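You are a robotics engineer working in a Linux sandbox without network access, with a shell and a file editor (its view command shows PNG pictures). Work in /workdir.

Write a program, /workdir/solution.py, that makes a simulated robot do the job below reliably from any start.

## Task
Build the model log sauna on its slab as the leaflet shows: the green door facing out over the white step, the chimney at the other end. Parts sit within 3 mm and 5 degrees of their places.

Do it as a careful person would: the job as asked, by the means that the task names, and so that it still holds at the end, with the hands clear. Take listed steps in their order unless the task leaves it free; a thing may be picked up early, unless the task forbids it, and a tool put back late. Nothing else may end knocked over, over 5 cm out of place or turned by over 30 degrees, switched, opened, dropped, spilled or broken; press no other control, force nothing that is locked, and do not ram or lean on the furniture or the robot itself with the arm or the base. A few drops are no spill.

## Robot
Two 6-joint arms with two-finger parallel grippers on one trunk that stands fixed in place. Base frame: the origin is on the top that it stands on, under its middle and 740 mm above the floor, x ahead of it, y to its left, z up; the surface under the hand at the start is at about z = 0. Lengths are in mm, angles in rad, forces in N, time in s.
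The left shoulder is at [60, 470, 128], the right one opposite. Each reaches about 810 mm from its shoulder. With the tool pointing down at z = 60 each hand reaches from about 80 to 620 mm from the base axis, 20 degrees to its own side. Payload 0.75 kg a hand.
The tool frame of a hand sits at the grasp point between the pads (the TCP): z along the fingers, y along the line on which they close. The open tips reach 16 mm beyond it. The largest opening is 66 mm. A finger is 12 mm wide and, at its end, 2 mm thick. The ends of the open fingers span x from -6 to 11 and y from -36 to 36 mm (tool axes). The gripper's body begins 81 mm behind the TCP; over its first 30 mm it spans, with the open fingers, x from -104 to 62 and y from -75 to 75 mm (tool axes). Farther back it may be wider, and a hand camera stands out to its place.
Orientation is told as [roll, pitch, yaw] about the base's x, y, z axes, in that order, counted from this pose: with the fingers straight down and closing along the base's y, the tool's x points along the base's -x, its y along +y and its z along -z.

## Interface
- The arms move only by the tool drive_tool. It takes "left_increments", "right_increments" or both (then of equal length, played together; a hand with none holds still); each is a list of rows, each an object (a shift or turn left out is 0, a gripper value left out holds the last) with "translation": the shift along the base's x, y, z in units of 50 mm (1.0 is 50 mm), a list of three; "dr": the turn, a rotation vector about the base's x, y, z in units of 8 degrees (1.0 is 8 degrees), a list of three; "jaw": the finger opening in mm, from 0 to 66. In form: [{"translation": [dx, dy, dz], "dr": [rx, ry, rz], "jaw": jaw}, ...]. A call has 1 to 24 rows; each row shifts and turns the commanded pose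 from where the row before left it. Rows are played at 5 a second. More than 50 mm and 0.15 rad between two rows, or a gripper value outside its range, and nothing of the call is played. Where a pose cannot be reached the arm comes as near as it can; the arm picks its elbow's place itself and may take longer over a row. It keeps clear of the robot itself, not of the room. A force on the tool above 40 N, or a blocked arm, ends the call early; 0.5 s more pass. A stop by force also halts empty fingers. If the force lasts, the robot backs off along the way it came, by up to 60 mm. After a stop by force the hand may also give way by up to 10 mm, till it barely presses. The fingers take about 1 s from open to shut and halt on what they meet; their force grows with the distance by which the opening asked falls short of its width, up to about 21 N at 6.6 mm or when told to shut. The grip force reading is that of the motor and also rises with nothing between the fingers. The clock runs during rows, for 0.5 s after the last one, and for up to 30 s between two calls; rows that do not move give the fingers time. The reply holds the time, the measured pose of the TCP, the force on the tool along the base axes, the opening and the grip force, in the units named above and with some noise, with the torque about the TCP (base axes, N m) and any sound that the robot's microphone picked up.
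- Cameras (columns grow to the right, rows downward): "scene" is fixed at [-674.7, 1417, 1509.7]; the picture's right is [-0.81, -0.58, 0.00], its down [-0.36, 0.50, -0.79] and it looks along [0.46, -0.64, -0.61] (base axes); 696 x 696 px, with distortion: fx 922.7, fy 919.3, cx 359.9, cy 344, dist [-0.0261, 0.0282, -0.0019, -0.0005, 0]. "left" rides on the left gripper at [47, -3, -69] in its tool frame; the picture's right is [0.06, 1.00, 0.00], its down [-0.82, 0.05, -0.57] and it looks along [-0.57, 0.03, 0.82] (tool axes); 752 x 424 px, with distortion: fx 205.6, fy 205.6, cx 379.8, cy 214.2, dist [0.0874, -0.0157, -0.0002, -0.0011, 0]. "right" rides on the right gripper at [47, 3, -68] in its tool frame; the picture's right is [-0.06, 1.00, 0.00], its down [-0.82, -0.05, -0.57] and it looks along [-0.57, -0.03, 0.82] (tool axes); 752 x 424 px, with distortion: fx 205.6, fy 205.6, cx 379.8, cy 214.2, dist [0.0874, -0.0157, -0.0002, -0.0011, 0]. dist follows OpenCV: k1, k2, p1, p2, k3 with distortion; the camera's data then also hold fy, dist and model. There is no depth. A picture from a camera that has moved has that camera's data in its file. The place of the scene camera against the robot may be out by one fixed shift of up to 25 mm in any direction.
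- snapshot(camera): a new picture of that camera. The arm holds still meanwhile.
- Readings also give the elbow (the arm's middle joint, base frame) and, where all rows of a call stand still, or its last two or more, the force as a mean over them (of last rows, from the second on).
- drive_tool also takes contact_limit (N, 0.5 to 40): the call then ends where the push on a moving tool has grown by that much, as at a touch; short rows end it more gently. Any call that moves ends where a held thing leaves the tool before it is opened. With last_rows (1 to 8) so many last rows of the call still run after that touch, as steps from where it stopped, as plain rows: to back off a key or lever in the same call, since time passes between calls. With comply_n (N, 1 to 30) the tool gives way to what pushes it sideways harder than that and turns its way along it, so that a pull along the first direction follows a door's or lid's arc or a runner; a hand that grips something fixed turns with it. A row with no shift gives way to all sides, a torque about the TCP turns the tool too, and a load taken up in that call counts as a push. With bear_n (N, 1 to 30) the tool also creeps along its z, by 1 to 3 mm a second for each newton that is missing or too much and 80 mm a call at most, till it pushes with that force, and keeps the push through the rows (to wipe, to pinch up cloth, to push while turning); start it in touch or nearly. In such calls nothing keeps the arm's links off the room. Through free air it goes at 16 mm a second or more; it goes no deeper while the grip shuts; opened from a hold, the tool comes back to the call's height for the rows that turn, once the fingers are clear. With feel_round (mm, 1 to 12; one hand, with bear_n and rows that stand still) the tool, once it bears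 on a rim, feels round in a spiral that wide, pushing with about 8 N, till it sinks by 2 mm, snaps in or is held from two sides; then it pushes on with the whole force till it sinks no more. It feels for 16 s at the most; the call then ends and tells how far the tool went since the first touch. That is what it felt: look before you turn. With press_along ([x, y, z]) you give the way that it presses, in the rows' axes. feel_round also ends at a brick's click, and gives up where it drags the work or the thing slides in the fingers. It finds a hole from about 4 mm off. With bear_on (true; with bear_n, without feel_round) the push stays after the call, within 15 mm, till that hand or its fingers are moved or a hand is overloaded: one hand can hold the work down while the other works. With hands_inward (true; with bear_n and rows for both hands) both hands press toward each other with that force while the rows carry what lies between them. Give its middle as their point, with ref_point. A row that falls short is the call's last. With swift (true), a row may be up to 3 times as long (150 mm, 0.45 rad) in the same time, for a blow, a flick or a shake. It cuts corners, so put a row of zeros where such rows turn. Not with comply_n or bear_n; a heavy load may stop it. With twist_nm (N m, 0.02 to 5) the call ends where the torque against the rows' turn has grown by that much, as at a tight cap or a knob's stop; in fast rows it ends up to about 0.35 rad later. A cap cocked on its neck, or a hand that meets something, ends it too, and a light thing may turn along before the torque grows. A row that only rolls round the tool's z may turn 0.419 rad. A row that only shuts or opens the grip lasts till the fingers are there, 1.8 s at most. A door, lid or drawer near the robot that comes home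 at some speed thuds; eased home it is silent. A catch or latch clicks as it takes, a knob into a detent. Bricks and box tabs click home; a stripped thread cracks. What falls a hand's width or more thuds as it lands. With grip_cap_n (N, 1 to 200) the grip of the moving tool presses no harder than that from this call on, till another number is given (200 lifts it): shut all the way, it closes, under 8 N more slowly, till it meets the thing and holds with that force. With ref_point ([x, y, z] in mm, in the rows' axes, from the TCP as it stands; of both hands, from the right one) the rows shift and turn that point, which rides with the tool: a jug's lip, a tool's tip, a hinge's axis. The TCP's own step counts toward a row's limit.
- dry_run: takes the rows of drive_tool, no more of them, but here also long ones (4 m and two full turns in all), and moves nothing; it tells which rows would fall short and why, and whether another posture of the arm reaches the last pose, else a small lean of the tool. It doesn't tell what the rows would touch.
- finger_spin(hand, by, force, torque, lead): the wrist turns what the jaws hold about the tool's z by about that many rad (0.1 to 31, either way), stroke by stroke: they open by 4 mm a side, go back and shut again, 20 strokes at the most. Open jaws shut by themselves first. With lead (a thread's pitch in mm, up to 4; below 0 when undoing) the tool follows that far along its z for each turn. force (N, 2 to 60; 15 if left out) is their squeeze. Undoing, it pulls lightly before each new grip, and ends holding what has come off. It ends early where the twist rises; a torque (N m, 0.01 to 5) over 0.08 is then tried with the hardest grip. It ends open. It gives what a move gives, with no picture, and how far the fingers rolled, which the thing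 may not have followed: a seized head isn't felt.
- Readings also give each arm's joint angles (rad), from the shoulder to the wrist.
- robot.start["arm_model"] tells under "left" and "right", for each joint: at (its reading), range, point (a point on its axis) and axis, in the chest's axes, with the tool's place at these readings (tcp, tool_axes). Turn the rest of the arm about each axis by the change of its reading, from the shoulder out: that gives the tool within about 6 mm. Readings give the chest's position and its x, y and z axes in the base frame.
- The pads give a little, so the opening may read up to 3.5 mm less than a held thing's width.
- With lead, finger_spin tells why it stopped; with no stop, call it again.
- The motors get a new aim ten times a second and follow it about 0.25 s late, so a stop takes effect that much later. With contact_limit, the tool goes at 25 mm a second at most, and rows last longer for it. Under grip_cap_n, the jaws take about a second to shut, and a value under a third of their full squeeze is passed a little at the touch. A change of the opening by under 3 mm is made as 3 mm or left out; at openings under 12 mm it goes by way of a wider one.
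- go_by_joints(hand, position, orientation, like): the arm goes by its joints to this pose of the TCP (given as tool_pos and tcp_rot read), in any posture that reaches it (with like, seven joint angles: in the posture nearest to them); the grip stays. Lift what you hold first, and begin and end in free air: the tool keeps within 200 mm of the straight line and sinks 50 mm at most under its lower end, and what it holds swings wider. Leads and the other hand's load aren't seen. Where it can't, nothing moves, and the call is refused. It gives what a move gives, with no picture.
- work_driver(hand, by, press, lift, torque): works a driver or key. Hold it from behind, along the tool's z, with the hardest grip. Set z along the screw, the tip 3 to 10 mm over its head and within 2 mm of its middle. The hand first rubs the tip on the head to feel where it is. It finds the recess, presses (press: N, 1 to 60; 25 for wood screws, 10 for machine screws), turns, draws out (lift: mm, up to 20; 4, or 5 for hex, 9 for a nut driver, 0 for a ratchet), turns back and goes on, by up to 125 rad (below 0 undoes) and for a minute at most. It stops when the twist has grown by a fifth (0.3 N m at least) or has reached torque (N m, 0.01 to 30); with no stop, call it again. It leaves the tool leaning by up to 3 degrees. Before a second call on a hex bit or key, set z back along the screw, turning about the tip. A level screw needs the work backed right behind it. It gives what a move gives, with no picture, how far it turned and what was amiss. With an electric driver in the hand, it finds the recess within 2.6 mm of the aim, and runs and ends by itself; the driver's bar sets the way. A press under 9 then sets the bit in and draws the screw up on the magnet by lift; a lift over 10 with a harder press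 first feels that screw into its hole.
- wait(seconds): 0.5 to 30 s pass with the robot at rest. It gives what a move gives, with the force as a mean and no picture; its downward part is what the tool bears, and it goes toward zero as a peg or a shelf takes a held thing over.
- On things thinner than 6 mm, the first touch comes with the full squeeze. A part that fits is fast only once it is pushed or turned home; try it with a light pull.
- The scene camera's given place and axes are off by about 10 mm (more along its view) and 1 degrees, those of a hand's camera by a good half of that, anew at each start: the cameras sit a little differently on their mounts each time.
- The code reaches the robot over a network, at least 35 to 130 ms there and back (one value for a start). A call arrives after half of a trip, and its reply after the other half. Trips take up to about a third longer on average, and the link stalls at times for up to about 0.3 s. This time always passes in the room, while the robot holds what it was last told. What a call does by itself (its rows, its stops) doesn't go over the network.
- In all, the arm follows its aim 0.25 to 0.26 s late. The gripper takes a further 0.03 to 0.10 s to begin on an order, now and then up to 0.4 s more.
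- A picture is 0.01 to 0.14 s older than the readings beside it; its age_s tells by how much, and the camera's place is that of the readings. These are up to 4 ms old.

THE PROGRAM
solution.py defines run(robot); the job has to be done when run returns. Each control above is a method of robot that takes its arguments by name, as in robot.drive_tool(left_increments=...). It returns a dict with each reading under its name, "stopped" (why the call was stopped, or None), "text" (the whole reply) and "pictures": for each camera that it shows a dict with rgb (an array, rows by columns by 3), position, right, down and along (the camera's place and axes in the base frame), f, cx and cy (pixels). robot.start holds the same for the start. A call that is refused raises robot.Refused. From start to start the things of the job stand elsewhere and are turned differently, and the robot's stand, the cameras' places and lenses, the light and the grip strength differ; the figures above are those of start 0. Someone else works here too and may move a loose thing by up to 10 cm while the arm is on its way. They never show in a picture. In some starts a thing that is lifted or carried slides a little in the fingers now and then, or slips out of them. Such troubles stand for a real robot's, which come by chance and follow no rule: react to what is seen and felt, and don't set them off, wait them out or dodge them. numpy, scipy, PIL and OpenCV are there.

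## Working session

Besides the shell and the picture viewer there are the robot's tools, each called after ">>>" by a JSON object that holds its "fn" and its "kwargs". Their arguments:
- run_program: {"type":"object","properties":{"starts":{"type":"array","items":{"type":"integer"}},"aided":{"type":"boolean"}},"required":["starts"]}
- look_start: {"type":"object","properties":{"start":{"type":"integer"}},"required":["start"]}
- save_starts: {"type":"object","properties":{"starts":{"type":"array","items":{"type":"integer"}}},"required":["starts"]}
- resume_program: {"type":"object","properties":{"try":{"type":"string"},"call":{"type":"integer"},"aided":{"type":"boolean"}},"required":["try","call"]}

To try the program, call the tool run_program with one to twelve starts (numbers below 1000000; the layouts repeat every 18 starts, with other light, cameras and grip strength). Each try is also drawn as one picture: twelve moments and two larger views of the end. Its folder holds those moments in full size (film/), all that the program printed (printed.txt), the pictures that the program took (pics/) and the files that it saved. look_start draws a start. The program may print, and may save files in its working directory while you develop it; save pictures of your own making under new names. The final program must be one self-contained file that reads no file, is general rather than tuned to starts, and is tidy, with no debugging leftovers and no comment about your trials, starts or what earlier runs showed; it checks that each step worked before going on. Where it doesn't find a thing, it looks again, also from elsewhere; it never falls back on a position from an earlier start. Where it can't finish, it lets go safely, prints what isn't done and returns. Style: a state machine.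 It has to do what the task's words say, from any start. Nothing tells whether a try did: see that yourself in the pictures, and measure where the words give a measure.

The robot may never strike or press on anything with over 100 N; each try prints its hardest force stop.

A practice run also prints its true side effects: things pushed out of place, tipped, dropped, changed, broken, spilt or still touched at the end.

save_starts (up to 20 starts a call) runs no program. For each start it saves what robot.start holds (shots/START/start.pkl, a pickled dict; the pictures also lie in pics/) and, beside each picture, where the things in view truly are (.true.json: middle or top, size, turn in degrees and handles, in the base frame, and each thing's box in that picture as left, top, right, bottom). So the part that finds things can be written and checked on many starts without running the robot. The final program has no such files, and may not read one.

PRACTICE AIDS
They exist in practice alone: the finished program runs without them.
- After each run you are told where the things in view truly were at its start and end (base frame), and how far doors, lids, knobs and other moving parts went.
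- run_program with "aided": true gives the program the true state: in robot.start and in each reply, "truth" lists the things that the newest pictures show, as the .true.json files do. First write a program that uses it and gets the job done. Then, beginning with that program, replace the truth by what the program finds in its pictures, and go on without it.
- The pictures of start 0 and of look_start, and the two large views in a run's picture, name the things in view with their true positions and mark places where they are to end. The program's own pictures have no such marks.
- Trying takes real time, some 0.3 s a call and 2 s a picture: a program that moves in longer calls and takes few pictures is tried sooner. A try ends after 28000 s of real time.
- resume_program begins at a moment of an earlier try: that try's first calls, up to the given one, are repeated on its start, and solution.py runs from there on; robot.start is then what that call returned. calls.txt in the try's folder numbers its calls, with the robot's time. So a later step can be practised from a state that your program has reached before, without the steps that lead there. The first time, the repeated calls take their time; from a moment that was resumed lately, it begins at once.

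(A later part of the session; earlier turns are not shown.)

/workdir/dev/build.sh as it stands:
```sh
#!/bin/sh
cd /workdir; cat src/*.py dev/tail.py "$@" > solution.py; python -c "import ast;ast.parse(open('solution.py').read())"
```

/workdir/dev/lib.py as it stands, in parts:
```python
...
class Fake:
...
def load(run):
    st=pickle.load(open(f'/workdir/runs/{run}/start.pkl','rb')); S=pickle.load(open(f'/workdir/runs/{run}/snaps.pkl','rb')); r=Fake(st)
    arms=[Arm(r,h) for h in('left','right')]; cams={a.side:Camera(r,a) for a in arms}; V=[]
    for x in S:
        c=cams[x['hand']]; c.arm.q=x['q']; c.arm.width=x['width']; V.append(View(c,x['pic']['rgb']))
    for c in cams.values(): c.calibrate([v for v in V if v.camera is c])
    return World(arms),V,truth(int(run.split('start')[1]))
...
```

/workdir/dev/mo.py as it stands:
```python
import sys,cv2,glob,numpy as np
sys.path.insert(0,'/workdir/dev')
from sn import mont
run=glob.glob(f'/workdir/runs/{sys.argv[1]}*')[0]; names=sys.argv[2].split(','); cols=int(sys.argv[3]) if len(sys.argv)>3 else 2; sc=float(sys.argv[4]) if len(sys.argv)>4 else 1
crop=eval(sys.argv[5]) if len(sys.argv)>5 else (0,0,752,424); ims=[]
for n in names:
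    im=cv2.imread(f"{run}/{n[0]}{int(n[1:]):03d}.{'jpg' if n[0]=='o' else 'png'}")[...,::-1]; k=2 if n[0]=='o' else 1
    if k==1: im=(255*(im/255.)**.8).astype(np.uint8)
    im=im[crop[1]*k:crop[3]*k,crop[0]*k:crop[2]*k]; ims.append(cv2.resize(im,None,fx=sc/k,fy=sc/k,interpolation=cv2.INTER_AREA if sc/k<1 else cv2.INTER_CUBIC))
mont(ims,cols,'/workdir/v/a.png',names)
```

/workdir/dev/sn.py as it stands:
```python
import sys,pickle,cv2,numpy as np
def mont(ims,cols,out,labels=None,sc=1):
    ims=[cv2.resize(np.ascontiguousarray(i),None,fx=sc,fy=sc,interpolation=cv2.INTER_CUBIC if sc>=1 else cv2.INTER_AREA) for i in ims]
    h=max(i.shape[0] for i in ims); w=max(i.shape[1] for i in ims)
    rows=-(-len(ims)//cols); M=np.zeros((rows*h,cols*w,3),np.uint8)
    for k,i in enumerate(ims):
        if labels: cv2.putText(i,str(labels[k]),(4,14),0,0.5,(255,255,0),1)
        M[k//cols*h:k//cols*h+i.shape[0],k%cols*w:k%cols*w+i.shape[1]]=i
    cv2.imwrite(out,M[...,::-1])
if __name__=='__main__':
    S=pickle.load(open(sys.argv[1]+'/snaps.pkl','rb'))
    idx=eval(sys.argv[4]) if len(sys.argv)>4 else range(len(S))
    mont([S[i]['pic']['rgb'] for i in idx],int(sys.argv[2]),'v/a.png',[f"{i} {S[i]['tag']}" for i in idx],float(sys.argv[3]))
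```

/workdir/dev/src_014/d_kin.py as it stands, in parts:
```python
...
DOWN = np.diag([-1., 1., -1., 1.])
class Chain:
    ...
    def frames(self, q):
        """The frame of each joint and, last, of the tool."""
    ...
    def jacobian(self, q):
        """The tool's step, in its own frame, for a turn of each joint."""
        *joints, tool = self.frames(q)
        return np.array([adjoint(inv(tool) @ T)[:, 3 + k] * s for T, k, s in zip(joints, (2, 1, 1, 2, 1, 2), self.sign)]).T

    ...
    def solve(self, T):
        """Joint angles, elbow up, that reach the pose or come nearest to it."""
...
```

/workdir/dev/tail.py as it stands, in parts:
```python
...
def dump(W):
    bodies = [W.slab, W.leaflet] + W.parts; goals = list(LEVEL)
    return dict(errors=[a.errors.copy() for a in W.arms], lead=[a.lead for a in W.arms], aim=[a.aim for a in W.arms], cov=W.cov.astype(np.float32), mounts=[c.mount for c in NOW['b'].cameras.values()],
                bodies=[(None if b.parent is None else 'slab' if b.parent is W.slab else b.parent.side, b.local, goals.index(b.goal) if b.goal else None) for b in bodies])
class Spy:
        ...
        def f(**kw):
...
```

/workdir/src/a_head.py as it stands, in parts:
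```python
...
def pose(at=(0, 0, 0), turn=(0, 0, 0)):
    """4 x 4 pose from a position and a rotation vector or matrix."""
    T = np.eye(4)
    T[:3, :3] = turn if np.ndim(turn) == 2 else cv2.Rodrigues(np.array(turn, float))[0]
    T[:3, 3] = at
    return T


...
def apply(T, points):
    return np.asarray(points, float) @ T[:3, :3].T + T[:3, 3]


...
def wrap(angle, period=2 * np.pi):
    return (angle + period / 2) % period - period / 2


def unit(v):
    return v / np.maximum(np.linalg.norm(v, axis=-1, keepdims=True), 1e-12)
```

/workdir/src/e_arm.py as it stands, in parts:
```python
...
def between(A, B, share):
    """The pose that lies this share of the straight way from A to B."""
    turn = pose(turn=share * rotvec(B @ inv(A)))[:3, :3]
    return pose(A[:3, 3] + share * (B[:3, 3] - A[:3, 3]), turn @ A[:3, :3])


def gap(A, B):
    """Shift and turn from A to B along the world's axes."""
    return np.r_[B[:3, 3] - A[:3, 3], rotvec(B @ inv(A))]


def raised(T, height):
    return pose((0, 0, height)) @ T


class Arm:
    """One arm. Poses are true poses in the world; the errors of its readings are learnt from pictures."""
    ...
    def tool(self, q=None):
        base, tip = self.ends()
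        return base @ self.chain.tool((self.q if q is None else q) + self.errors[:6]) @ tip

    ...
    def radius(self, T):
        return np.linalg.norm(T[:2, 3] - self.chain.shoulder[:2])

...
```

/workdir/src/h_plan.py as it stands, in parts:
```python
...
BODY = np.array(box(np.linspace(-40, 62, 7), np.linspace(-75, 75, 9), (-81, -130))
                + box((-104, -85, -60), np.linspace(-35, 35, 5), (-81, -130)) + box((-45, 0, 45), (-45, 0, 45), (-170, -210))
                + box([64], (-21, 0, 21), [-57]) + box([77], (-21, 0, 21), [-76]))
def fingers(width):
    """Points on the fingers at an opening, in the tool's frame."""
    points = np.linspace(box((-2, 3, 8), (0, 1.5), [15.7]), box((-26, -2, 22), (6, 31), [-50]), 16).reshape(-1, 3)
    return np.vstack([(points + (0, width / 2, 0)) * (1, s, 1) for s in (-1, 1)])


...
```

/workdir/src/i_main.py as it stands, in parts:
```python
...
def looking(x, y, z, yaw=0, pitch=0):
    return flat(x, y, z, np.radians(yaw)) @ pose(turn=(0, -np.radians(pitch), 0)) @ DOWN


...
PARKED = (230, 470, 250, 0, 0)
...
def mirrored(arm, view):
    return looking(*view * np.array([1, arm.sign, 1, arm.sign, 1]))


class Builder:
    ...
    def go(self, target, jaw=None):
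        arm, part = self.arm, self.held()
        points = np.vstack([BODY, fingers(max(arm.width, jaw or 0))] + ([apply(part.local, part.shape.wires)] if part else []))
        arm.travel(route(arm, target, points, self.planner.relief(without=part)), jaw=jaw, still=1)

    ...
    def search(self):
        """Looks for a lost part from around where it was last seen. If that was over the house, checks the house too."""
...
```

```bash
cd /workdir; grep -v "fit v" runs/017_start184/log.txt | cut -c1-220; python dev/mo.py 017_start184 v1,v2,v4,v6 2 1
```

```text
[   2  806.2]   load True in hand [-0.3 -0.1  1.4 -1.  -0.6 -0. ] to seat [ 0.2 -0.7 12.   0.4  0.9 -0.2] w 11.3
[   2  806.2] TRUTH {'name': 'gable', 'centre': [409.0, -14.0, 101.0], 'size': [160.0, 20.0, 55.0], 'yaw': -89.0, 'tilt': 70, 'foot_top_z': [82.0, 119.0]}
[   2  806.2] TRUTH {'name': 'gable', 'centre': [282.0, -14.0, 106.0], 'size': [160.0, 20.0, 55.0], 'yaw': 91.0, 'tilt': 0, 'foot_top_z': [78.0, 133.0]}
[   2  806.2] TRUTH {'name': 'ridge beam', 'centre': [352.0, -14.0, 125.0], 'size': [190.0, 14.0, 17.0], 'yaw': -1.0, 'tilt': 1, 'foot_top_z': [114.0, 136.0]}
[   2  806.2] TRUTH {'name': 'model roof', 'centre': [355.0, -17.0, 135.0], 'size': [184.0, 210.0, 69.0], 'yaw': -90.0, 'tilt': 1, 'foot_top_z': [100.0, 171.0]}
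[   3  813.1]   go left [440. 190.  75.] [-3.6  4.9  8.1  0.7  2.4 -0.5]
[   5  814.1] TRUTH {'name': 'gable', 'centre': [409.0, -14.0, 101.0], 'size': [160.0, 20.0, 55.0], 'yaw': -89.0, 'tilt': 70, 'foot_top_z': [82.0, 119.0]}
[   5  814.1] TRUTH {'name': 'gable', 'centre': [282.0, -14.0, 106.0], 'size': [160.0, 20.0, 55.0], 'yaw': 91.0, 'tilt': 0, 'foot_top_z': [78.0, 133.0]}
[   5  814.1] TRUTH {'name': 'ridge beam', 'centre': [352.0, -14.0, 125.0], 'size': [190.0, 14.0, 17.0], 'yaw': -1.0, 'tilt': 1, 'foot_top_z': [114.0, 136.0]}
[   5  814.1] TRUTH {'name': 'model roof', 'centre': [356.0, -16.0, 136.0], 'size': [184.0, 210.0, 69.0], 'yaw': -90.0, 'tilt': 1, 'foot_top_z': [100.0, 172.0]}
[   6  815.2]   lower 4 [-0.5 -1.1  7.7 -0.   0.6 -0.1]
[   8  816.3] TRUTH {'name': 'gable', 'centre': [411.0, -14.0, 101.0], 'size': [160.0, 20.0, 55.0], 'yaw': -89.0, 'tilt': 66, 'foot_top_z': [81.0, 122.0]}
[   8  816.3] TRUTH {'name': 'gable', 'centre': [282.0, -14.0, 106.0], 'size': [160.0, 20.0, 55.0], 'yaw': 91.0, 'tilt': 0, 'foot_top_z': [78.0, 133.0]}
[   8  816.3] TRUTH {'name': 'ridge beam', 'centre': [352.0, -14.0, 126.0], 'size': [190.0, 14.0, 17.0], 'yaw': -1.0, 'tilt': 0, 'foot_top_z': [117.0, 135.0]}
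[   8  816.3] TRUTH {'name': 'model roof', 'centre': [356.0, -16.0, 131.0], 'size': [184.0, 210.0, 69.0], 'yaw': -89.0, 'tilt': 3, 'foot_top_z': [90.0, 172.0]}
[   9  817.4]   lower 4 [-1.6 -1.3  6.5 -0.2  0.6 -0.1]
[  11  818.4] TRUTH {'name': 'gable', 'centre': [411.0, -14.0, 100.0], 'size': [160.0, 20.0, 55.0], 'yaw': -89.0, 'tilt': 69, 'foot_top_z': [81.0, 120.0]}
[  11  818.4] TRUTH {'name': 'gable', 'centre': [283.0, -14.0, 106.0], 'size': [160.0, 20.0, 55.0], 'yaw': 91.0, 'tilt': 0, 'foot_top_z': [78.0, 133.0]}
[  11  818.4] TRUTH {'name': 'ridge beam', 'centre': [353.0, -14.0, 126.0], 'size': [190.0, 14.0, 17.0], 'yaw': 0.0, 'tilt': 0, 'foot_top_z': [116.0, 135.0]}
[  11  818.4] TRUTH {'name': 'model roof', 'centre': [356.0, -15.0, 130.0], 'size': [184.0, 210.0, 69.0], 'yaw': -90.0, 'tilt': 4, 'foot_top_z': [88.0, 172.0]}
[  12  819.5]   lower 4 [-2.  -1.   6.  -0.2  0.6 -0.2]
[  14  820.5] TRUTH {'name': 'gable', 'centre': [411.0, -14.0, 100.0], 'size': [160.0, 20.0, 55.0], 'yaw': -89.0, 'tilt': 72, 'foot_top_z': [82.0, 118.0]}
[  14  820.5] TRUTH {'name': 'gable', 'centre': [283.0, -14.0, 106.0], 'size': [160.0, 20.0, 55.0], 'yaw': 91.0, 'tilt': 0, 'foot_top_z': [78.0, 133.0]}
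[  14  820.5] TRUTH {'name': 'ridge beam', 'centre': [353.0, -14.0, 125.0], 'size': [190.0, 14.0, 17.0], 'yaw': 1.0, 'tilt': 1, 'foot_top_z': [116.0, 135.0]}
[  14  820.5] TRUTH {'name': 'model roof', 'centre': [357.0, -15.0, 129.0], 'size': [184.0, 210.0, 69.0], 'yaw': -90.0, 'tilt': 4, 'foot_top_z': [88.0, 171.0]}
[  15  821.4]   lower 3 [-2.6 -0.5  5.8 -0.2  0.5 -0.2]
[  17  822.5] TRUTH {'name': 'gable', 'centre': [412.0, -13.0, 100.0], 'size': [160.0, 20.0, 55.0], 'yaw': -89.0, 'tilt': 72, 'foot_top_z': [82.0, 118.0]}
[  17  822.5] TRUTH {'name': 'gable', 'centre': [283.0, -14.0, 106.0], 'size': [160.0, 20.0, 55.0], 'yaw': 91.0, 'tilt': 0, 'foot_top_z': [78.0, 133.0]}
[  17  822.5] TRUTH {'name': 'ridge beam', 'centre': [353.0, -14.0, 125.0], 'size': [190.0, 14.0, 17.0], 'yaw': 1.0, 'tilt': 1, 'foot_top_z': [115.0, 135.0]}
[  17  822.5] TRUTH {'name': 'model roof', 'centre': [357.0, -14.0, 129.0], 'size': [184.0, 210.0, 69.0], 'yaw': -90.0, 'tilt': 4, 'foot_top_z': [88.0, 171.0]}
[  18  824.6]   jaws 30 29.3
[  20  825.7] TRUTH {'name': 'gable', 'centre': [412.0, -13.0, 100.0], 'size': [160.0, 20.0, 55.0], 'yaw': -89.0, 'tilt': 73, 'foot_top_z': [82.0, 117.0]}
[  20  825.7] TRUTH {'name': 'gable', 'centre': [283.0, -14.0, 106.0], 'size': [160.0, 20.0, 55.0], 'yaw': 91.0, 'tilt': 0, 'foot_top_z': [78.0, 133.0]}
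[  20  825.7] TRUTH {'name': 'ridge beam', 'centre': [354.0, -13.0, 125.0], 'size': [190.0, 14.0, 17.0], 'yaw': 1.0, 'tilt': 1, 'foot_top_z': [115.0, 135.0]}
[  20  825.7] TRUTH {'name': 'model roof', 'centre': [357.0, -14.0, 130.0], 'size': [184.0, 210.0, 69.0], 'yaw': -90.0, 'tilt': 4, 'foot_top_z': [88.0, 172.0]}
[  20  825.7] END lo0 [ 0.  -0.4  0.3] [351.3 -71.5  54.5]
[  20  825.7] END lo1 [ 0.9 -0.1 -0. ] [349.8  37.7  78.1]
[  20  825.7] END lo2 [0.1 0.4 0.6] [350.3  38.4  30.8]
[  20  825.7] END lo3 [-0.2 -0.   0. ] [349.9  38.8  54.2]
[  20  825.7] END lo4 [ 0.1 -0.2 -0.1] [351.5 -71.5  30.1]
[  20  825.7] END lo5 [ 0.7 -0.2  0.3] [351.5 -72.1  78.5]
[  20  825.7] END do6 [ 0.3 -0.4  0.1] [280.4 -17.9  66.3]
[  20  825.7] END do7 [-0.1 -0.   0.2] [280.8 -17.5  42.4]
[  20  825.7] END sh8 [ 0.5 -0.5  0.4] [420.3 -15.8  66.5]
[  20  825.7] END sh9 [-0.1 -0.1  0.1] [420.7 -15.2  42.3]
[  20  825.7] END ga10 [-0.   0.2  0.2] [281.  -17.5  78.6]
[  20  825.7] END ga11 [ 0.4 -0.4 -0.1] [420.4 -15.7  78.3]
[  20  825.7] END be12 [1.  0.1 0.1] [350.9 -17.3 126.3]
```

View /workdir/v/a.png

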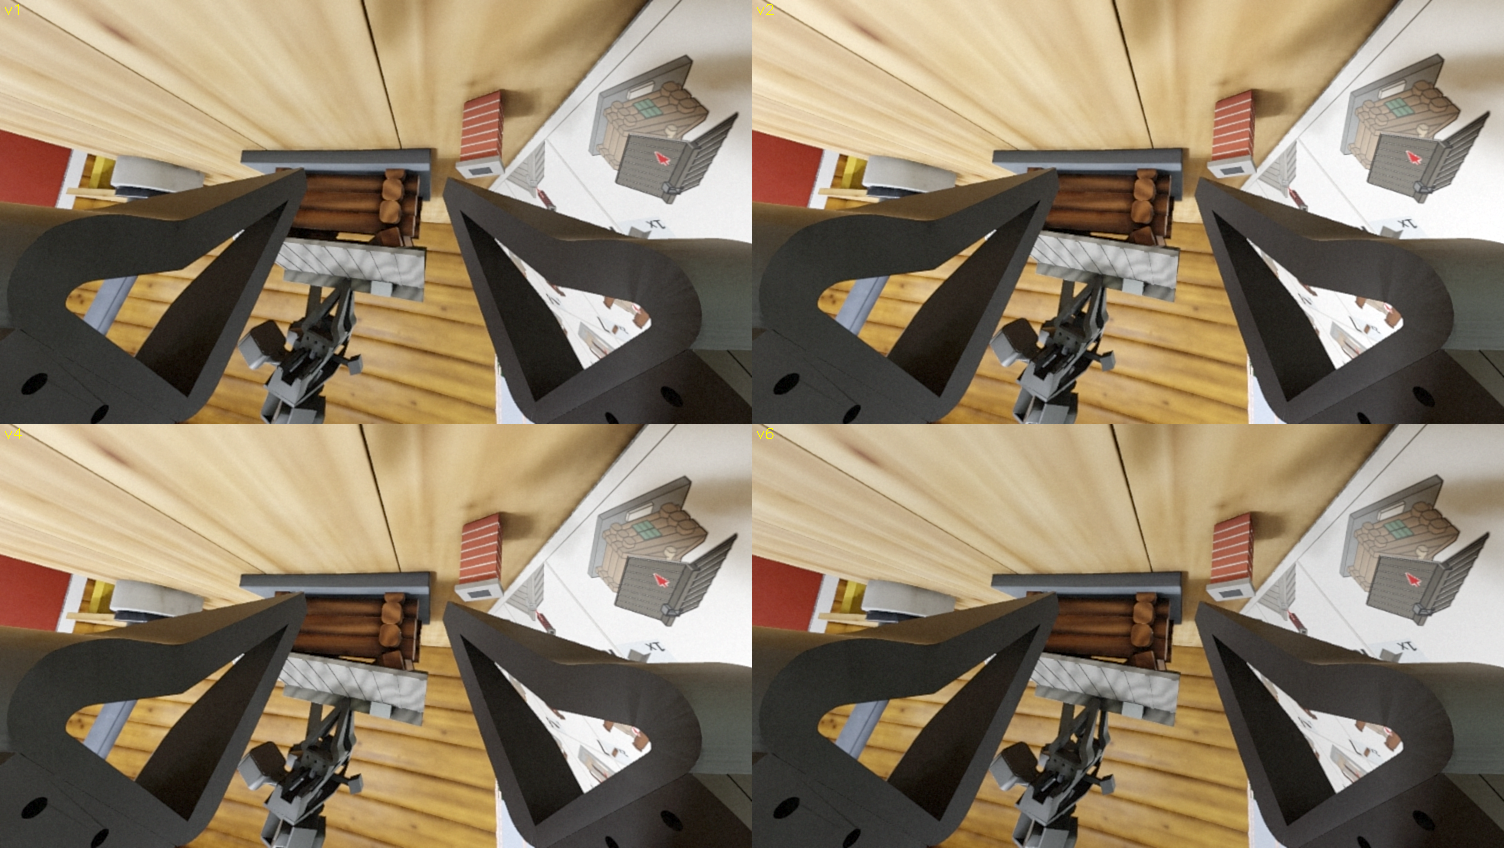

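```bash
cd /workdir && export OMP_NUM_THREADS=1 OPENBLAS_NUM_THREADS=1 && cat > dev/sag.py <<'E'
exec(open('dev/lib.py').read())
D=[]
for d in sorted(glob.glob('runs/01[46]_*')):
    R=pickle.load(open(d+'/rec.pkl','rb')); r=Fake(pickle.load(open(d+'/start.pkl','rb'))); arms=[Arm(r,h) for h in('left','right')]; prev=''
    for x in R:
        k=x['side']=='right'; a=arms[k]; aim=x['world']['aim'][k]; T=a.chain.tool(x['q'])
        first=x['state'] in('survey','approach','search','rummage') or (x['state']=='align' and prev!='align'); prev=x['state']
        held=[i for i,b in enumerate(x['world']['bodies']) if b[0]==x['side']]
        D.append(dict(run=d[5:],k=k,first=first,state=x['state'],q=x['q'],d=a.chain.solve(aim)-x['q'],dz=T[2,3]-aim[2,3],r=a.radius(T),held=held[0]-2 if held else -1,F=[f[:3,3]-a.chain.shoulder for f in a.chain.frames(x['q'])],J=a.chain.jacobian(x['q']),T=T,sign=a.chain.sign))
pickle.dump(D,open('dev/sag.pkl','wb'))
for run in sorted({x['run'] for x in D}):
    for k in(0,1):
        S=[x for x in D if x['run']==run and x['k']==k and x['first'] and x['held']!=13]; r=np.array([x['r'] for x in S]); z=np.array([x['dz'] for x in S])
        print(run,k,len(S),' '.join(f"{lo}:{z[(r>lo)&(r<=lo+100)].mean():5.1f}±{z[(r>lo)&(r<=lo+100)].std():3.1f}" for lo in(100,200,300,400,500)),'roof',[(round(x['r']),round(x['dz'])) for x in D if x['run']==run and x['k']==k and x['first'] and x['held']==13][:2])
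E
python dev/sag.py 2>/dev/null
```

```text
014_start11 0 26 100:  8.6±0.0 200:  5.5±2.1 300:  6.5±2.6 400: -1.8±4.9 500:  0.7±1.3 roof []
014_start11 1 23 100:  9.7±0.1 200:  6.2±0.5 300:  6.4±2.2 400: -0.7±4.8 500:  1.1±0.9 roof [(478, -8)]
014_start14 0 28 100:  4.3±2.3 200:  2.4±0.8 300:  2.5±1.7 400: -4.0±4.0 500: -4.4±1.1 roof []
014_start14 1 28 100:  6.7±0.1 200:  3.8±0.9 300:  1.3±1.0 400: 13.4±30.7 500: -4.1±2.1 roof [(468, 52)]
014_start16 0 28 100:  2.1±5.3 200:  2.8±3.6 300:  0.1±2.9 400: -3.8±4.9 500: -7.3±3.1 roof []
014_start16 1 30 100:  8.9±0.4 200:  7.0±1.8 300:  4.0±2.6 400: -6.1±4.9 500: -0.2±0.0 roof [(496, 106), (451, -9)]
014_start6 0 83 100:  5.6±2.2 200:  2.2±1.6 300:  1.5±2.6 400: -4.6±4.1 500: -5.7±5.5 roof []
014_start6 1 77 100:  7.8±2.7 200:  6.2±1.5 300:  5.0±2.3 400: -2.7±3.5 500: -0.0±2.5 roof [(520, -12)]
016_start181 0 24 100:  8.8±1.4 200:  3.3±0.5 300:  3.9±4.0 400: -3.0±4.4 500: -2.0±0.0 roof []
016_start181 1 64 100:  4.1±0.0 200:  2.6±1.8 300: -4.1±4.0 400: -0.9±3.6 500: -3.8±0.7 roof []
016_start184 0 26 100:  7.2±0.4 200:  2.2±0.3 300:  3.2±2.4 400: -4.8±5.7 500: -2.9±1.8 roof []
016_start184 1 33 100:  8.5±0.5 200:  4.8±1.9 300: -7.5±8.5 400: -6.1±8.4 500:-15.0±5.4 roof [(535, -22), (534, -23)]
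016_start185 0 26 100:  5.0±0.0 200:  2.8±3.1 300:  4.5±4.0 400: -6.9±4.6 500: -1.0±1.7 roof []
016_start185 1 25 100:  7.1±0.0 200:  5.4±2.9 300:  5.9±3.3 400: -4.0±4.0 500: -0.5±1.2 roof [(541, -10)]
016_start187 0 26 100:  4.7±0.0 200:  1.6±1.4 300:  2.4±1.9 400: -6.7±5.4 500: -4.0±3.8 roof []
016_start187 1 23 100:  8.8±0.0 200:  4.7±2.0 300:  2.9±2.7 400: -0.5±4.7 500: -1.3±1.1 roof [(551, -3)]
016_start189 0 26 100:  5.8±0.0 200:  4.4±1.3 300:  2.5±1.2 400: -5.2±4.9 500: -3.4±2.6 roof []
016_start189 1 28 100:  5.8±0.1 200:  2.3±0.9 300: -2.0±2.6 400: -3.7±3.4 500: -5.3±2.3 roof [(318, -3), (533, -7)]
016_start190 0 32 100:  5.9±2.4 200:  6.3±2.5 300:  1.7±2.2 400: -2.5±4.8 500: -0.7±1.2 roof []
016_start190 1 23 100:  8.2±0.4 200:  4.2±0.4 300:  5.3±1.1 400: -4.1±4.7 500: -0.8±1.2 roof [(547, -2)]
016_start192 0 27 100: -6.6±7.0 200:  3.8±0.5 300:  3.8±0.7 400: -5.0±4.3 500:  0.1±1.1 roof []
016_start192 1 44 100:  5.0±3.3 200:  4.5±1.8 300:  2.0±3.1 400: -4.1±4.7 500: -1.7±1.0 roof []
016_start193 0 16 100: 11.4±0.1 200:  9.6±2.5 300:  7.0±0.0 400: -1.5±3.3 500:  1.8±1.6 roof []
016_start193 1 64 100:  7.4±0.4 200:  5.4±2.7 300:  4.3±2.2 400: -2.4±4.1 500: -2.4±4.0 roof []
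016_start195 0 26 100:  7.7±0.1 200:  5.1±1.6 300:  3.1±2.5 400: -2.9±4.7 500: -3.2±1.7 roof []
016_start195 1 28 100:  8.6±0.6 200:  7.3±1.6 300:  4.5±2.7 400: -1.7±4.9 500: -0.1±1.3 roof [(238, 4), (526, -4)]
016_start197 0 30 100:  9.6±0.2 200:  5.8±1.7 300:  3.4±1.3 400: -1.1±5.0 500:  0.3±1.9 roof []
016_start197 1 24 100:  7.5±0.1 200:  5.6±2.2 300:  4.4±1.5 400: -1.6±3.0 500: -0.2±1.1 roof [(281, 3), (512, -1)]
```

```bash
cd /workdir && export OMP_NUM_THREADS=1 OPENBLAS_NUM_THREADS=1 && sed -i "s/sign=a.chain.sign))/sign=a.chain.sign,lead=x['world']['lead'][k]))/" dev/sag.py && python dev/sag.py >/dev/null 2>&1; cat > dev/sag2.py <<'E'
exec(open('dev/lib.py').read())
D=[x for x in pickle.load(open('dev/sag.pkl','rb')) if x['first'] and x['run'][-3:] in('181','187','189','190','193','195')]
print(len(D))
for j in range(6):
    hz=lambda p,x:(p[:2]@unit(x['F'][4][:2]))/500
    A=np.array([[1,hz(x['F'][2],x),hz(x['F'][4],x),x['r']/500,x['lead'][j]*1000,x['held']>=0] for x in D]); y=np.array([x['d'][j]*1000 for x in D])
    for cols in([0,4],[0,3,4],[0,1,2,3,4,5]):
        c=np.linalg.lstsq(A[:,cols],y,rcond=None)[0]; print(j,cols,c,'res',round((y-A[:,cols]@c).std(),1),'raw',round(y.std(),1))
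for run in sorted({x['run'] for x in D}):
    for k in(0,1):
        S=[x for x in D if x['run']==run and x['k']==k]; print(run,k,np.mean([x['d']*1000-x['lead']*2000 for x in S],0),np.std([x['d']*1000-x['lead']*2000 for x in S],0))
E
python dev/sag2.py
```

```text
386
0 [0, 4] [1.37 0.39] res 7.9 raw 8.0
0 [0, 3, 4] [ 8.48 -8.83  0.38] res 7.7 raw 8.0
0 [0, 1, 2, 3, 4, 5] [-12.34 -37.58  46.66 -18.76   0.4   -0.26] res 7.6 raw 8.0
1 [0, 4] [-6.34  1.25] res 15.8 raw 17.4
1 [0, 3, 4] [ 25.85 -40.83   1.65] res 13.4 raw 17.4
1 [0, 1, 2, 3, 4, 5] [ 136.38  202.   -289.79   54.3     1.59   -4.21] res 11.6 raw 17.4
2 [0, 4] [10.87  1.46] res 21.3 raw 21.8
2 [0, 3, 4] [8.43 3.13 1.56] res 21.3 raw 21.8
2 [0, 1, 2, 3, 4, 5] [ -90.07 -181.33  288.73 -113.27    2.21   13.69] res 19.7 raw 21.8
3 [0, 4] [-2.07  0.9 ] res 15.9 raw 16.1
3 [0, 3, 4] [-13.96  14.78   1.01] res 15.6 raw 16.1
3 [0, 1, 2, 3, 4, 5] [ 40.42  96.27 -74.28  -7.45   0.85   6.74] res 15.2 raw 16.1
4 [0, 4] [-22.99   1.18] res 22.8 raw 23.3
4 [0, 3, 4] [-16.55  -7.94   1.27] res 22.8 raw 23.3
4 [0, 1, 2, 3, 4, 5] [-29.13  -6.54 -67.98  82.83   1.31 -23.44] res 21.1 raw 23.3
5 [0, 4] [ 0.02 -0.35] res 12.8 raw 12.8
5 [0, 3, 4] [ 6.62 -8.19 -0.38] res 12.7 raw 12.8
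5 [0, 1, 2, 3, 4, 5] [ -4.4  -24.22  17.53  -5.88  -0.43   2.67] res 12.6 raw 12.8
016_start181 0 [  0.72  -8.91  14.49   0.01 -25.56  -0.96] [ 7.56 14.62 18.93 14.09 22.69  9.09]
016_start181 1 [  0.36  -5.45  -3.05 -10.01  -8.61   0.59] [ 7.91 12.03 15.17 14.69 18.11 13.83]
016_start187 0 [  0.25  -4.23  -1.53   4.31 -14.8   -3.22] [10.06 14.1  18.61 15.57 23.42 10.54]
016_start187 1 [ -3.79 -11.29  20.81   5.46 -30.21  -7.87] [ 8.11 17.18 22.22 16.15 25.6  13.38]
016_start189 0 [  2.51 -11.98  14.04   1.72 -24.09  -0.53] [ 8.39 15.87 19.46 15.61 24.01 13.59]
016_start189 1 [  0.42  -8.05   3.55   1.99 -18.1   -2.3 ] [ 7.44 17.75 19.43 13.37 21.82  8.64]
016_start190 0 [ -0.17  -9.57  17.63  -1.88 -32.21   4.21] [ 9.34 15.92 18.13 16.49 24.07 14.19]
016_start190 1 [ -1.22 -12.95  27.66   0.15 -33.76  -1.78] [ 9.36 20.1  18.49 21.17 22.36 22.76]
016_start193 0 [  6.37  -3.83  20.7   -4.54 -27.38   4.72] [12.82 16.26 20.38 18.97 15.81 19.75]
016_start193 1 [ -2.55  -5.21  13.26  -2.43 -26.69  -3.12] [ 6.77 13.97 14.63 12.37 18.61  8.88]
016_start195 0 [  1.44 -10.12  14.2   -1.89 -19.71   0.89] [ 8.72 19.16 22.83 17.52 20.43 14.4 ]
016_start195 1 [  2.25  -5.06  16.56  -5.39 -25.55   4.09] [ 9.89 21.55 29.2  16.44 26.22 14.34]
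```

```bash
cd /workdir && dev/sl 016_start185 468 523 240 | grep -v "fit v" | cut -c1-200; grep -h NOTE runs/016_start197/log.txt; grep -n "dry_run" dev/*.py | head -5; grep -h -A3 "dry" runs/00[2-5]*/printed.txt | head -20 | cut -c1-400
```

```text
[ 468  814.7]   seated True [-0.3  0.9  0.   0.3  0.2  0. ]
[ 468  814.7] CHOOSE
[ 468  814.7] JOB ch14 left cost 2.5 lean 38 at [ 0.  0. 25.] from [476.7 106.8   0.8] to goal [ -0.   60.  144.2]
[ 468  814.7] APPROACH
[ 469  829.4]   go right [ 230. -470.  250.] [ 0.5  0.  18.8  1.3 -0.3  1. ]
[ 470  834.9]   go left [474.6 113.8  70.3] [-2.6  3.  10.   2.1  0.7  0.2]
[ 472  836.0] GRIP
[ 473  838.7]   glide [ 0.5  2.6  0.1  0.7 -0.2  0.7]
[ 474  839.7]   settle True [ 0.5  0.5  0.3 -0.1 -0.5  0.4] slack 149
[ 475  841.1]   jaws 0 19.0
[ 475  841.1] LIFT
[ 476  842.5]   glide [-2.1  0.9 -4.5  0.2  0.1 -0.5]
[ 478  843.7]   load True in hand [-0.3 -0.1  0.4  0.2  0.7 -0.1] to seat  w 19.0
[ 478  843.7] CARRY
[ 479  848.5]   go left [398.1 -17.6 213.7] [-1.1  0.8  9.2  1.8  0.2  0.9]
[ 479  848.5] ALIGN
[ 481  849.6]   load True in hand [-0.3 -0.1  0.6  0.4  1.1 -0. ] to seat [-1.4 -1.7 48.8 -0.6  2.2  0.8] w 19.0
[ 482  851.6]   glide [ 3.   0.3 -4.2  0.7  0.1  0.6]
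[ 488  856.6]   settle True [ 0.3  0.2  0.2 -0.   0.   0.1] slack 58
[ 490  857.6]   load True in hand [-0.3 -0.1  0.7  0.5  1.5 -0. ] to seat [-0.5 -0.1 16.3  0.3  0.  -0.1] w 19.0
[ 490  857.6] SEAT
[ 491  860.4]   lower 16.3 [-0.5 -2.1  1.5 -1.   0.7 -0.3]
[ 492  861.2]   lower 1.5 [ 0.2 -1.7 -0.8 -1.1  0.3 -0. ]
[ 492  861.2] RELEASE
[ 493  863.6]   jaws 38 38.0
[ 494  865.2]   glide [-0.5 -0.2  0.8  0.1 -0.  -0.1]
[ 494  865.2] VERIFY
[ 498  874.9] NOTE left hand out of reach, approached as far as the arm can: row 3 (row 3: the arm is stretched; short by 4.0 mm and 0.052 rad)
[ 498  874.9] RECOVER
[ 500  877.9]   glide [-0.2  1.2 -8.9  0.6  0.4  0.3]
[ 500  877.9] CHOOSE
[ 500  877.9] JOB ch14 right cost 1.1 lean 22 at [ 0.  0. 25.] from [397.7 -24.7 144.7] to goal [ -0.   60.  144.2]
[ 500  877.9] APPROACH
[ 501  884.0]   go left [230. 470. 250.] [ 0.5  1.2  8.5  0.8 -0.5 -0.8]
[ 503  891.0]   go right [397.3 -30.5 215.9] [ 1.5 -2.3  9.4 -2.1 -0.6  0. ]
[ 505  892.1] GRIP
[ 506  895.0]   glide [-1.2 -0.9 -0.8 -0.4  0.3 -0.8]
[ 506  895.0]   settle True [-1.1 -1.  -0.8 -0.4  0.3 -0.8] slack 65
[ 507  896.2]   jaws 0 19.0
[ 507  896.2] LIFT
[ 508  897.6]   glide [ 0.   1.2 -2.1  0.2 -0.1  0.6]
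[ 510  898.7]   load True in hand [-0.9  0.1  0.7 -0.1  0.1  0.2] to seat  w 19.0
[ 510  898.7] CARRY
[ 511  901.8]   go right [397.4 -31.1 214.9] [ 0.7 -2.2  7.7 -2.2 -0.1 -0.2]
[ 511  901.8] ALIGN
[ 513  902.9]   load True in hand [-0.8  0.1  0.7 -0.2  0.3  0.3] to seat [ 3.4  1.3 47.5  0.2 -2.3 -0.1] w 19.0
[ 514  905.3]   glide [-1.1 -0.6 -1.1 -0.5 -0.  -0.6]
[ 515  906.1]   settle True [-0.5  0.7  1.4  0.1 -0.6  0.1] slack 59
[ 517  907.2]   load True in hand [-0.8  0.1  0.6 -0.3  0.3  0.4] to seat [-0.6 -0.8 17.2  0.7  0.5  0.4] w 19.0
[ 517  907.2] SEAT
[ 518  909.9]   lower 17.2 [-1.9  0.4  8.8  0.2  0.1  0.2]
[ 519  910.7]   lower 3 [-2.7  0.7  8.5  0.1  0.2  0.2]
[ 519  910.7] RELEASE
[ 520  912.1]   jaws 38 37.6
[ 521  913.5]   glide [ 1.5  0.2 -6.8 -0.3 -0.2  0.4]
[ 521  913.5] VERIFY
[ 523  914.6]   seated True [-0.3 -0.5 -0.1  0.3 -0.3 -0.1]
[ 523  914.6] CHOOSE
[ 523  914.6] FINISH
[ 577  966.2] NOTE right hand out of reach, approached as far as the arm can: row 8 (row 8: the arm is stretched; short by 11.0 mm and 0.035 rad)
dev/ex2.py:15:    print(robot.dry_run(left_increments=[dict(translation=[0,-3,0])]))
dev/ex2.py:16:    print(robot.dry_run(left_increments=[dict(translation=[0,-1,0])]*4))
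```

```bash
cd /workdir && cat > dev/ex9.py <<'E'

def MAIN(b):
    rng = np.random.default_rng(1); out = []; r = b.robot.r
    for arm in b.arms:
        b.arm = arm; b.go(mirrored(arm, PARKED))
    for n in range(1100):
        arm = b.arms[n % 2]; s = arm.sign
        if n % 5 < 4: rad, h = rng.uniform(110, 260), np.radians(rng.uniform(-100, 30)); xy = arm.chain.shoulder[:2] + rad * np.array([np.cos(h), s * np.sin(h)])
        else: rad, h = rng.uniform(80, 260), np.radians(rng.uniform(-50, 90)); xy = rad * np.array([np.cos(h), s * np.sin(h)])
        radial = np.degrees(np.arctan2(*(xy - arm.chain.shoulder[:2])[::-1]))
        T = looking(*xy, 15, radial + rng.uniform(-165, 165), rng.choice([0, 0, 1]) * rng.uniform(-45, 45) + rng.uniform(-15, 15))
        far = pose(np.r_[unit(xy - arm.chain.shoulder[:2]) * (130 if n % 5 < 4 else 0) + unit(xy) * (0 if n % 5 < 4 else 130), 0]) @ T
        q0, q1 = arm.chain.solve(arm.aim), arm.chain.solve(raised(far, 100))
        aims = [arm.chain.tool(q0 + (q1 - q0) * k / 4) for k in range(5)] + [far] + [between(far, T, k / 13) for k in range(1, 14)]
        rows = [dict(translation=(gap(A, B)[:3] / 50).tolist(), dr=(gap(A, B)[3:] / np.radians(8)).tolist()) for A, B in zip(aims, aims[1:])]
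        try: o = r.dry_run(**{arm.side + '_increments': rows})['text']
        except r.Refused as e: o = 'REFUSED ' + str(e)
        out.append((arm.side, aims, o))
    pickle.dump(out, open('dry.pkl', 'wb'))
E
dev/build.sh dev/ex9.py
```

```text
(no output)
```

>>> {"fn": "run_program", "kwargs": {"starts": [0]}}

```text
start 0: the program ran to its end; ended at 89 s after 1102 calls; force stops 0; side effects: none; picture: runs/018_start0/film.png
truly, at the start (base frame, mm): slate slab middle [308.0, 8.0, 15.0], turned -90.0 degrees; long log middle [339.0, 133.0, 12.0], turned 1.0 degrees; long log middle [375.0, -120.0, 12.0], turned 6.0 degrees; door log middle [249.0, 363.0, 12.0], turned 6.0 degrees; short log middle [235.0, -362.0, 12.0], turned 37.0 degrees; long log middle [249.0, 196.0, 12.0], turned 12.0 degrees; long log middle [300.0, -189.0, 12.0], turned -8.0 degrees; door log middle [359.0, 375.0, 12.0], turned -90.0 degrees; short log middle [364.0, -402.0, 12.0], turned -81.0 degrees; long log middle [310.0, 261.0, 12.0], turned 0.0 degrees; long log middle [275.0, -250.0, 12.0], turned 5.0 degrees; gable middle [416.0, 371.0, 28.0], turned -103.0 degrees; gable middle [539.0, -430.0, 28.0], turned 158.0 degrees; ridge beam middle [470.0, 241.0, 9.0], turned -92.0 degrees; model roof middle [592.0, -254.0, 34.0], turned -93.0 degrees; model chimney middle [478.0, 63.0, 23.0], turned 79.0 degrees
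truly, at the end (base frame, mm): slate slab middle [308.0, 8.0, 15.0], turned -90.0 degrees; long log middle [339.0, 133.0, 12.0], turned 1.0 degrees; long log middle [375.0, -120.0, 12.0], turned 6.0 degrees; door log middle [249.0, 363.0, 12.0], turned 6.0 degrees; short log middle [235.0, -362.0, 12.0], turned 37.0 degrees; long log middle [249.0, 196.0, 12.0], turned 12.0 degrees; long log middle [300.0, -189.0, 12.0], turned -8.0 degrees; door log middle [359.0, 375.0, 12.0], turned -90.0 degrees; short log middle [364.0, -402.0, 12.0], turned -81.0 degrees; long log middle [310.0, 261.0, 12.0], turned 0.0 degrees; long log middle [275.0, -250.0, 12.0], turned 5.0 degrees; gable middle [416.0, 371.0, 28.0], turned -103.0 degrees; gable middle [539.0, -430.0, 28.0], turned 158.0 degrees; ridge beam middle [470.0, 241.0, 9.0], turned -92.0 degrees; model roof middle [592.0, -254.0, 34.0], turned -93.0 degrees; model chimney middle [478.0, 63.0, 23.0], turned 79.0 degrees
real 511 cpu 22 sim 8 calls 2 pics 0
```

```bash
cd /workdir && python - <<'E'
import pickle,re,collections
D=pickle.load(open('runs/018_start0/dry.pkl','rb'))
for s,a,t in D[:8]: print(s,t[:700].replace('\n',' | '),'\n')
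c=collections.Counter()
for s,a,t in D:
    m=re.search(r'rows? ([\d\-, ]+): ([^;]*);',t); c[m.group(2) if m else t[:40]]+=1
print(c.most_common(15))
E
```

```text
left every row is in reach 

right every row is in reach 

left every row is in reach 

right every row is in reach 

left every row is in reach 

right every row is in reach 

left every row is in reach 

right right hand would fall short: row 12, 13, 14, 15, 16, 17, 18 (row 12: the arm would meet the robot's body; short by 4.0 mm and 0.0 rad; no clear posture reaches the last pose from here) 

[('every row is in reach', 664), ("the arm would meet the robot's body", 380), ('the arm is stretched', 49), ('joint 5 at its end (1 is at the shoulder)', 3), ('joint 6 at its end (1 is at the shoulder)', 2), ('joint 2 at its end (1 is at the shoulder)', 2)]
```

```bash
cd /workdir && export OMP_NUM_THREADS=1 && cat > dev/dry1.py <<'E'
exec(open('dev/lib.py').read())
import re
D=pickle.load(open('runs/018_start0/dry.pkl','rb')); B=[]; F=[]
for n,(s,a,t) in enumerate(D):
    sg=1 if s=='left' else -1; m=re.search(r'\(row (\d+): ([^;]*); short by ([\d.]+)',t)
    if not m: F.append((n%5==4,sg,a[-1])); continue
    k=int(m.group(1))
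    if 'body' in m.group(2) and k>=6: B.append((n%5==4,sg,between(a[k],a[k-1],min(1,float(m.group(3))/10))))
    if k>=7: F.append((n%5==4,sg,a[k-1]))
pickle.dump((B,F),open('dev/dry.pkl','wb'))
im=np.full((900,1500,3),255,np.uint8)
def info(tr,sg,T):
    c=np.zeros(2) if tr else np.array([60,470.*sg]); d=T[:2,3]-c; rad=np.arctan2(d[1],d[0]); fw=(T@DOWN)
    return np.linalg.norm(d),np.degrees(wrap(np.arctan2(-fw[0,1],fw[1,1])-rad))*sg,np.degrees(np.arcsin(fw[2,0])),np.degrees(rad)*sg
for tr,sg,T in B:
    r,y,l,h=info(tr,sg,T); col=(int(np.clip(128+l*3,0,255)),int(200-abs(l)*4) if abs(l)<50 else 0,int(np.clip(128-l*3,0,255)))
    cv2.circle(im,(int(380+y*2+750*tr),int(440-r*1.4)),4,col,-1); cv2.circle(im,(int(380+h*3+750*tr),int(890-r*1.4)),4,col,-1)
for r in range(100,301,50):
    for o in(440,890): cv2.line(im,(0,int(o-r*1.4)),(1500,int(o-r*1.4)),(200,200,200)); cv2.putText(im,str(r),(0,int(o-r*1.4)),0,.5,(0,0,0))
cv2.imwrite('v/a.png',im[...,::-1]); print(len(B),len(F),sum(b[0] for b in B))
E
python dev/dry1.py
```

```text
345 1009 22
```

View /workdir/v/a.png

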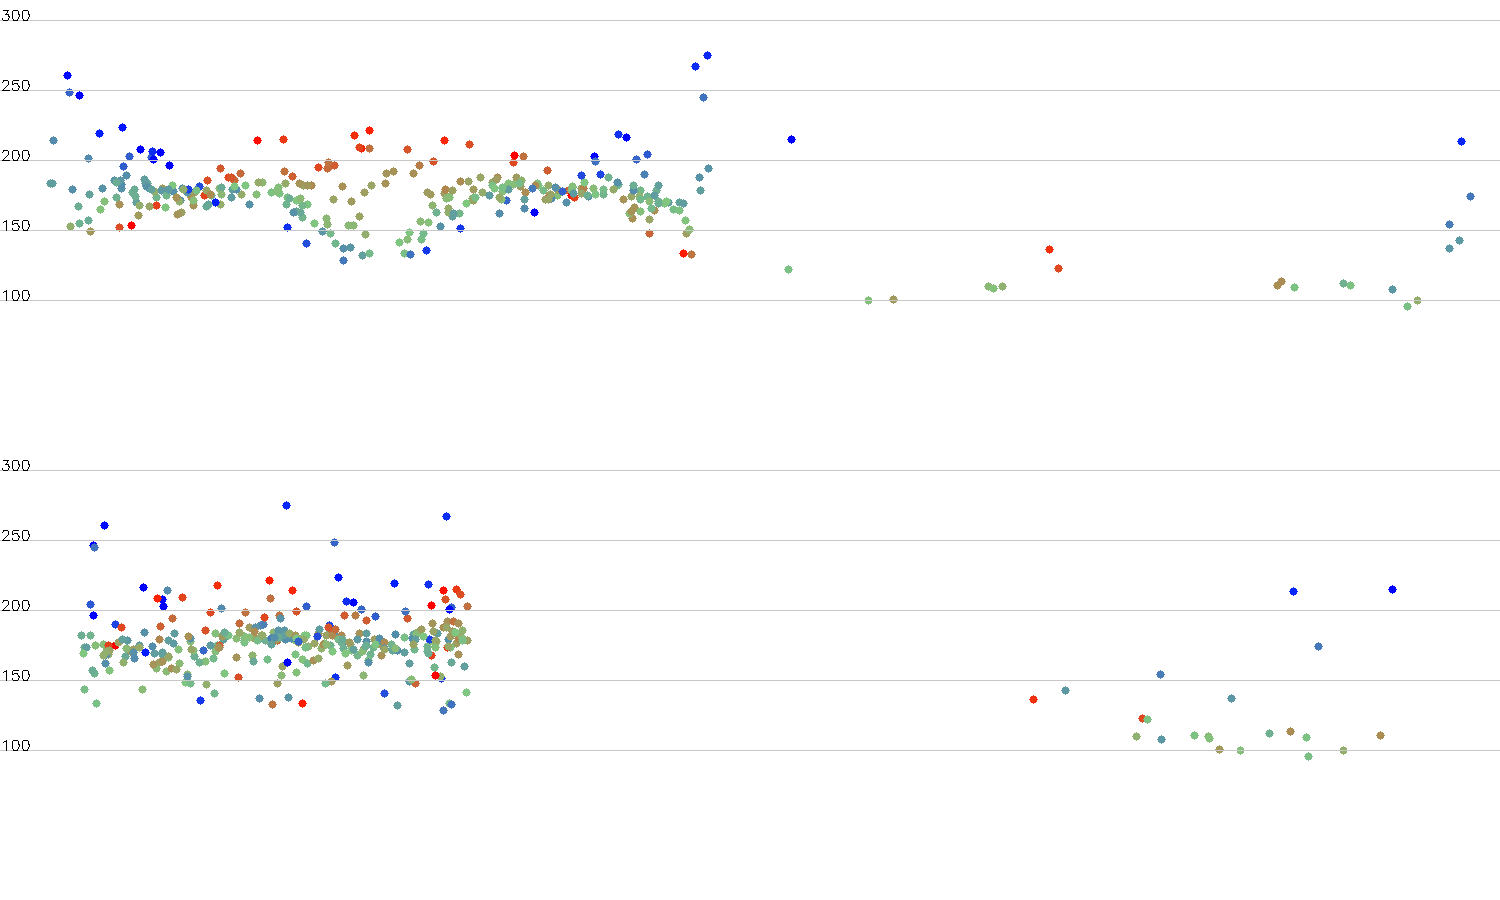

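```bash
cd /workdir && export OMP_NUM_THREADS=1 && cat > dev/dry2.py <<'E'
exec(open('dev/lib.py').read())
B,F=pickle.load(open('dev/dry.pkl','rb'))
def dist(P,T,c,top):
    p=apply(T,P); return np.hypot(np.linalg.norm(p[:,:2]-c,axis=1),(p[:,2]-top).clip(0)).min()
for tr in(False,True):
    cs=lambda sg:np.zeros(2) if tr else np.array([60,470.*sg])
    b=[(sg,T) for t,sg,T in B if t==tr and (not tr or np.linalg.norm(T[:2,3]-(60,470*sg))>300)]; f=[(sg,T) for t,sg,T in F if t==tr]
    for top in(100,130,170,400):
        for nm,P in(('body',BODY),('b+f',np.vstack([BODY,fingers(66)]))):
            d=np.array([dist(P,T,cs(sg),top) for sg,T in b]); e=np.array([dist(P,T,cs(sg),top) for sg,T in f]); print(tr,top,nm,np.percentile(d,[0,5,50,95,100]),np.percentile(e,[0,5]))
b=[(sg,T) for t,sg,T in B if not t]; TT=np.array([pose((-60,-470*sg,0))@T for sg,T in b]); rng=np.random.default_rng(0)
def res(x,K):
    P=x[1:1+3*K].reshape(K,3); R=x[1+3*K:]; P=np.vstack([P,P*(1,-1,1)]); p=np.einsum('nij,kj->nki',TT[:,:3,:3],P)+TT[:,None,:3,3]
    return (np.hypot(np.linalg.norm(p[...,:2],axis=-1),(p[...,2]-x[0]).clip(0))-np.r_[R,R]).min(1)
for K in(2,3,4):
    best=min((least_squares(lambda x:res(x,K),np.r_[rng.uniform(60,170),(rng.uniform((-100,0,-130),(70,80,0),(K,3))).ravel(),[100]*K],loss='soft_l1',f_scale=2) for _ in range(25)),key=lambda r:r.cost)
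    print(K,best.x[0].round(),np.c_[best.x[1:1+3*K].reshape(K,3),best.x[1+3*K:]].round().tolist(),np.percentile(best.fun,[0,5,50,95,100]))
E
python dev/dry2.py
```

```text
False 100 body [ 46.2   58.92  87.94 110.68 135.17] [45.33 67.24]
False 100 b+f [ 46.2   58.92  87.94 110.67 118.56] [45.33 67.24]
False 130 body [ 36.64  54.86  86.96 110.67 127.91] [41.72 65.63]
False 130 b+f [ 36.64  54.86  86.96 110.67 118.56] [41.72 65.63]
False 170 body [ 34.56  54.81  86.96 110.67 126.8 ] [39.9  64.25]
False 170 b+f [ 34.56  54.81  86.96 110.67 118.56] [39.9  64.25]
False 400 body [ 34.56  54.76  86.96 110.67 126.8 ] [39.9  64.22]
False 400 b+f [ 34.56  54.76  86.96 110.67 118.56] [39.9  64.22]
True 100 body [ 5.75 12.89 27.5  34.66 46.95] [ 6.15 16.04]
True 100 b+f [ 5.75 12.89 27.5  34.66 46.95] [ 6.15 16.04]
True 130 body [ 5.75  8.33 27.5  34.66 40.89] [ 6.07 12.42]
True 130 b+f [ 5.75  8.33 27.5  34.66 40.89] [ 6.07 12.42]
True 170 body [ 5.75  7.36 27.5  34.58 37.53] [ 3.61 12.42]
True 170 b+f [ 5.75  7.36 27.5  34.58 37.53] [ 3.61 12.42]
True 400 body [ 5.75  7.36 26.66 34.58 37.53] [ 3.61 12.42]
True 400 b+f [ 5.75  7.36 26.66 34.58 37.53] [ 3.61 12.42]
2 -4419360.0 [[-3182527791926.0, -5033071747529.0, -2196469350113.0, 706.0], [-0.0, 4.0, -0.0, 4419375.0]] [-0. -0.  0.  0.  0.]
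3 -4266715.0 [[3079671541122.0, 288040262193.0, 386999895627.0, 44417.0], [-0.0, 5.0, -0.0, 4266730.0], [108.0, 102.0, 3279.0, 6494.0]] [-0. -0.  0.  0.  0.]
4 -4068096.0 [[-0.0, 3.0, -0.0, 4068111.0], [-142965.0, 32.0, -27.0, 100.0], [49.0, 79.0, 3880.0, 7597.0], [1646.0, -39.0, 8102.0, 8898.0]] [-0. -0.  0.  0.  0.]
```

```bash
cd /workdir && export OMP_NUM_THREADS=1 && cat > dev/dry2.py <<'E'
exec(open('dev/lib.py').read())
B,F=pickle.load(open('dev/dry.pkl','rb'))
b=[(sg,T) for t,sg,T in B if not t]; TT=np.array([pose((-60,-470*sg,0))@T for sg,T in b]); rng=np.random.default_rng(0)
FF=np.array([pose((-60,-470*sg,0))@T for t,sg,T in F if not t])
def res(x,K,TT=TT):
    P=x[1:1+3*K].reshape(K,3); R=x[1+3*K:]; P=np.vstack([P,P*(1,-1,1)]); p=np.einsum('nij,kj->nki',TT[:,:3,:3],P)+TT[:,None,:3,3]
    return (np.hypot(np.linalg.norm(p[...,:2],axis=-1),(p[...,2]-x[0]).clip(0))-np.r_[R,R]).min(1)
for K in(2,3,4,5):
    lo,hi=np.r_[0,[-130,-1,-250]*K,[50]*K],np.r_[250,[130,110,20]*K,[160]*K]
    best=min((least_squares(lambda x:res(x,K),np.r_[rng.uniform(60,170),(rng.uniform((-100,0,-130),(70,80,0),(K,3))).ravel(),[100]*K],bounds=(lo,hi),loss='soft_l1',f_scale=3) for _ in range(25)),key=lambda r:r.cost)
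    print(K,best.x[0].round(),np.c_[best.x[1:1+3*K].reshape(K,3),best.x[1+3*K:]].round().tolist(),np.percentile(best.fun,[0,1,5,50,95,99,100]),np.percentile(res(best.x,K,FF),[0,1]))
E
python dev/dry2.py
```

```text
2 27.0 [[-130.0, 42.0, -124.0, 90.0], [2.0, 34.0, -75.0, 160.0]] [-14.46 -12.53 -10.07   0.36  11.7   19.77  27.04] [-14.46  -9.84]
3 11.0 [[-130.0, 45.0, -112.0, 95.0], [1.0, 37.0, -65.0, 160.0], [119.0, 27.0, -73.0, 73.0]] [-13.91 -12.14  -9.24   0.34   8.56  12.47  16.95] [-13.73  -9.31]
4 0.0 [[99.0, 21.0, -71.0, 95.0], [22.0, 54.0, -49.0, 138.0], [-8.0, 40.0, -67.0, 160.0], [-130.0, 40.0, -107.0, 101.0]] [-11.77 -10.6   -8.31   0.08   8.07  12.74  14.26] [-10.63  -8.29]
5 0.0 [[108.0, 23.0, -69.0, 87.0], [-15.0, 46.0, -45.0, 142.0], [-2.0, 53.0, -87.0, 160.0], [-130.0, 38.0, -107.0, 102.0], [25.0, 57.0, -38.0, 129.0]] [-10.94 -10.23  -8.1    0.23   6.48   9.52  12.55] [-10.94  -8.13]
```

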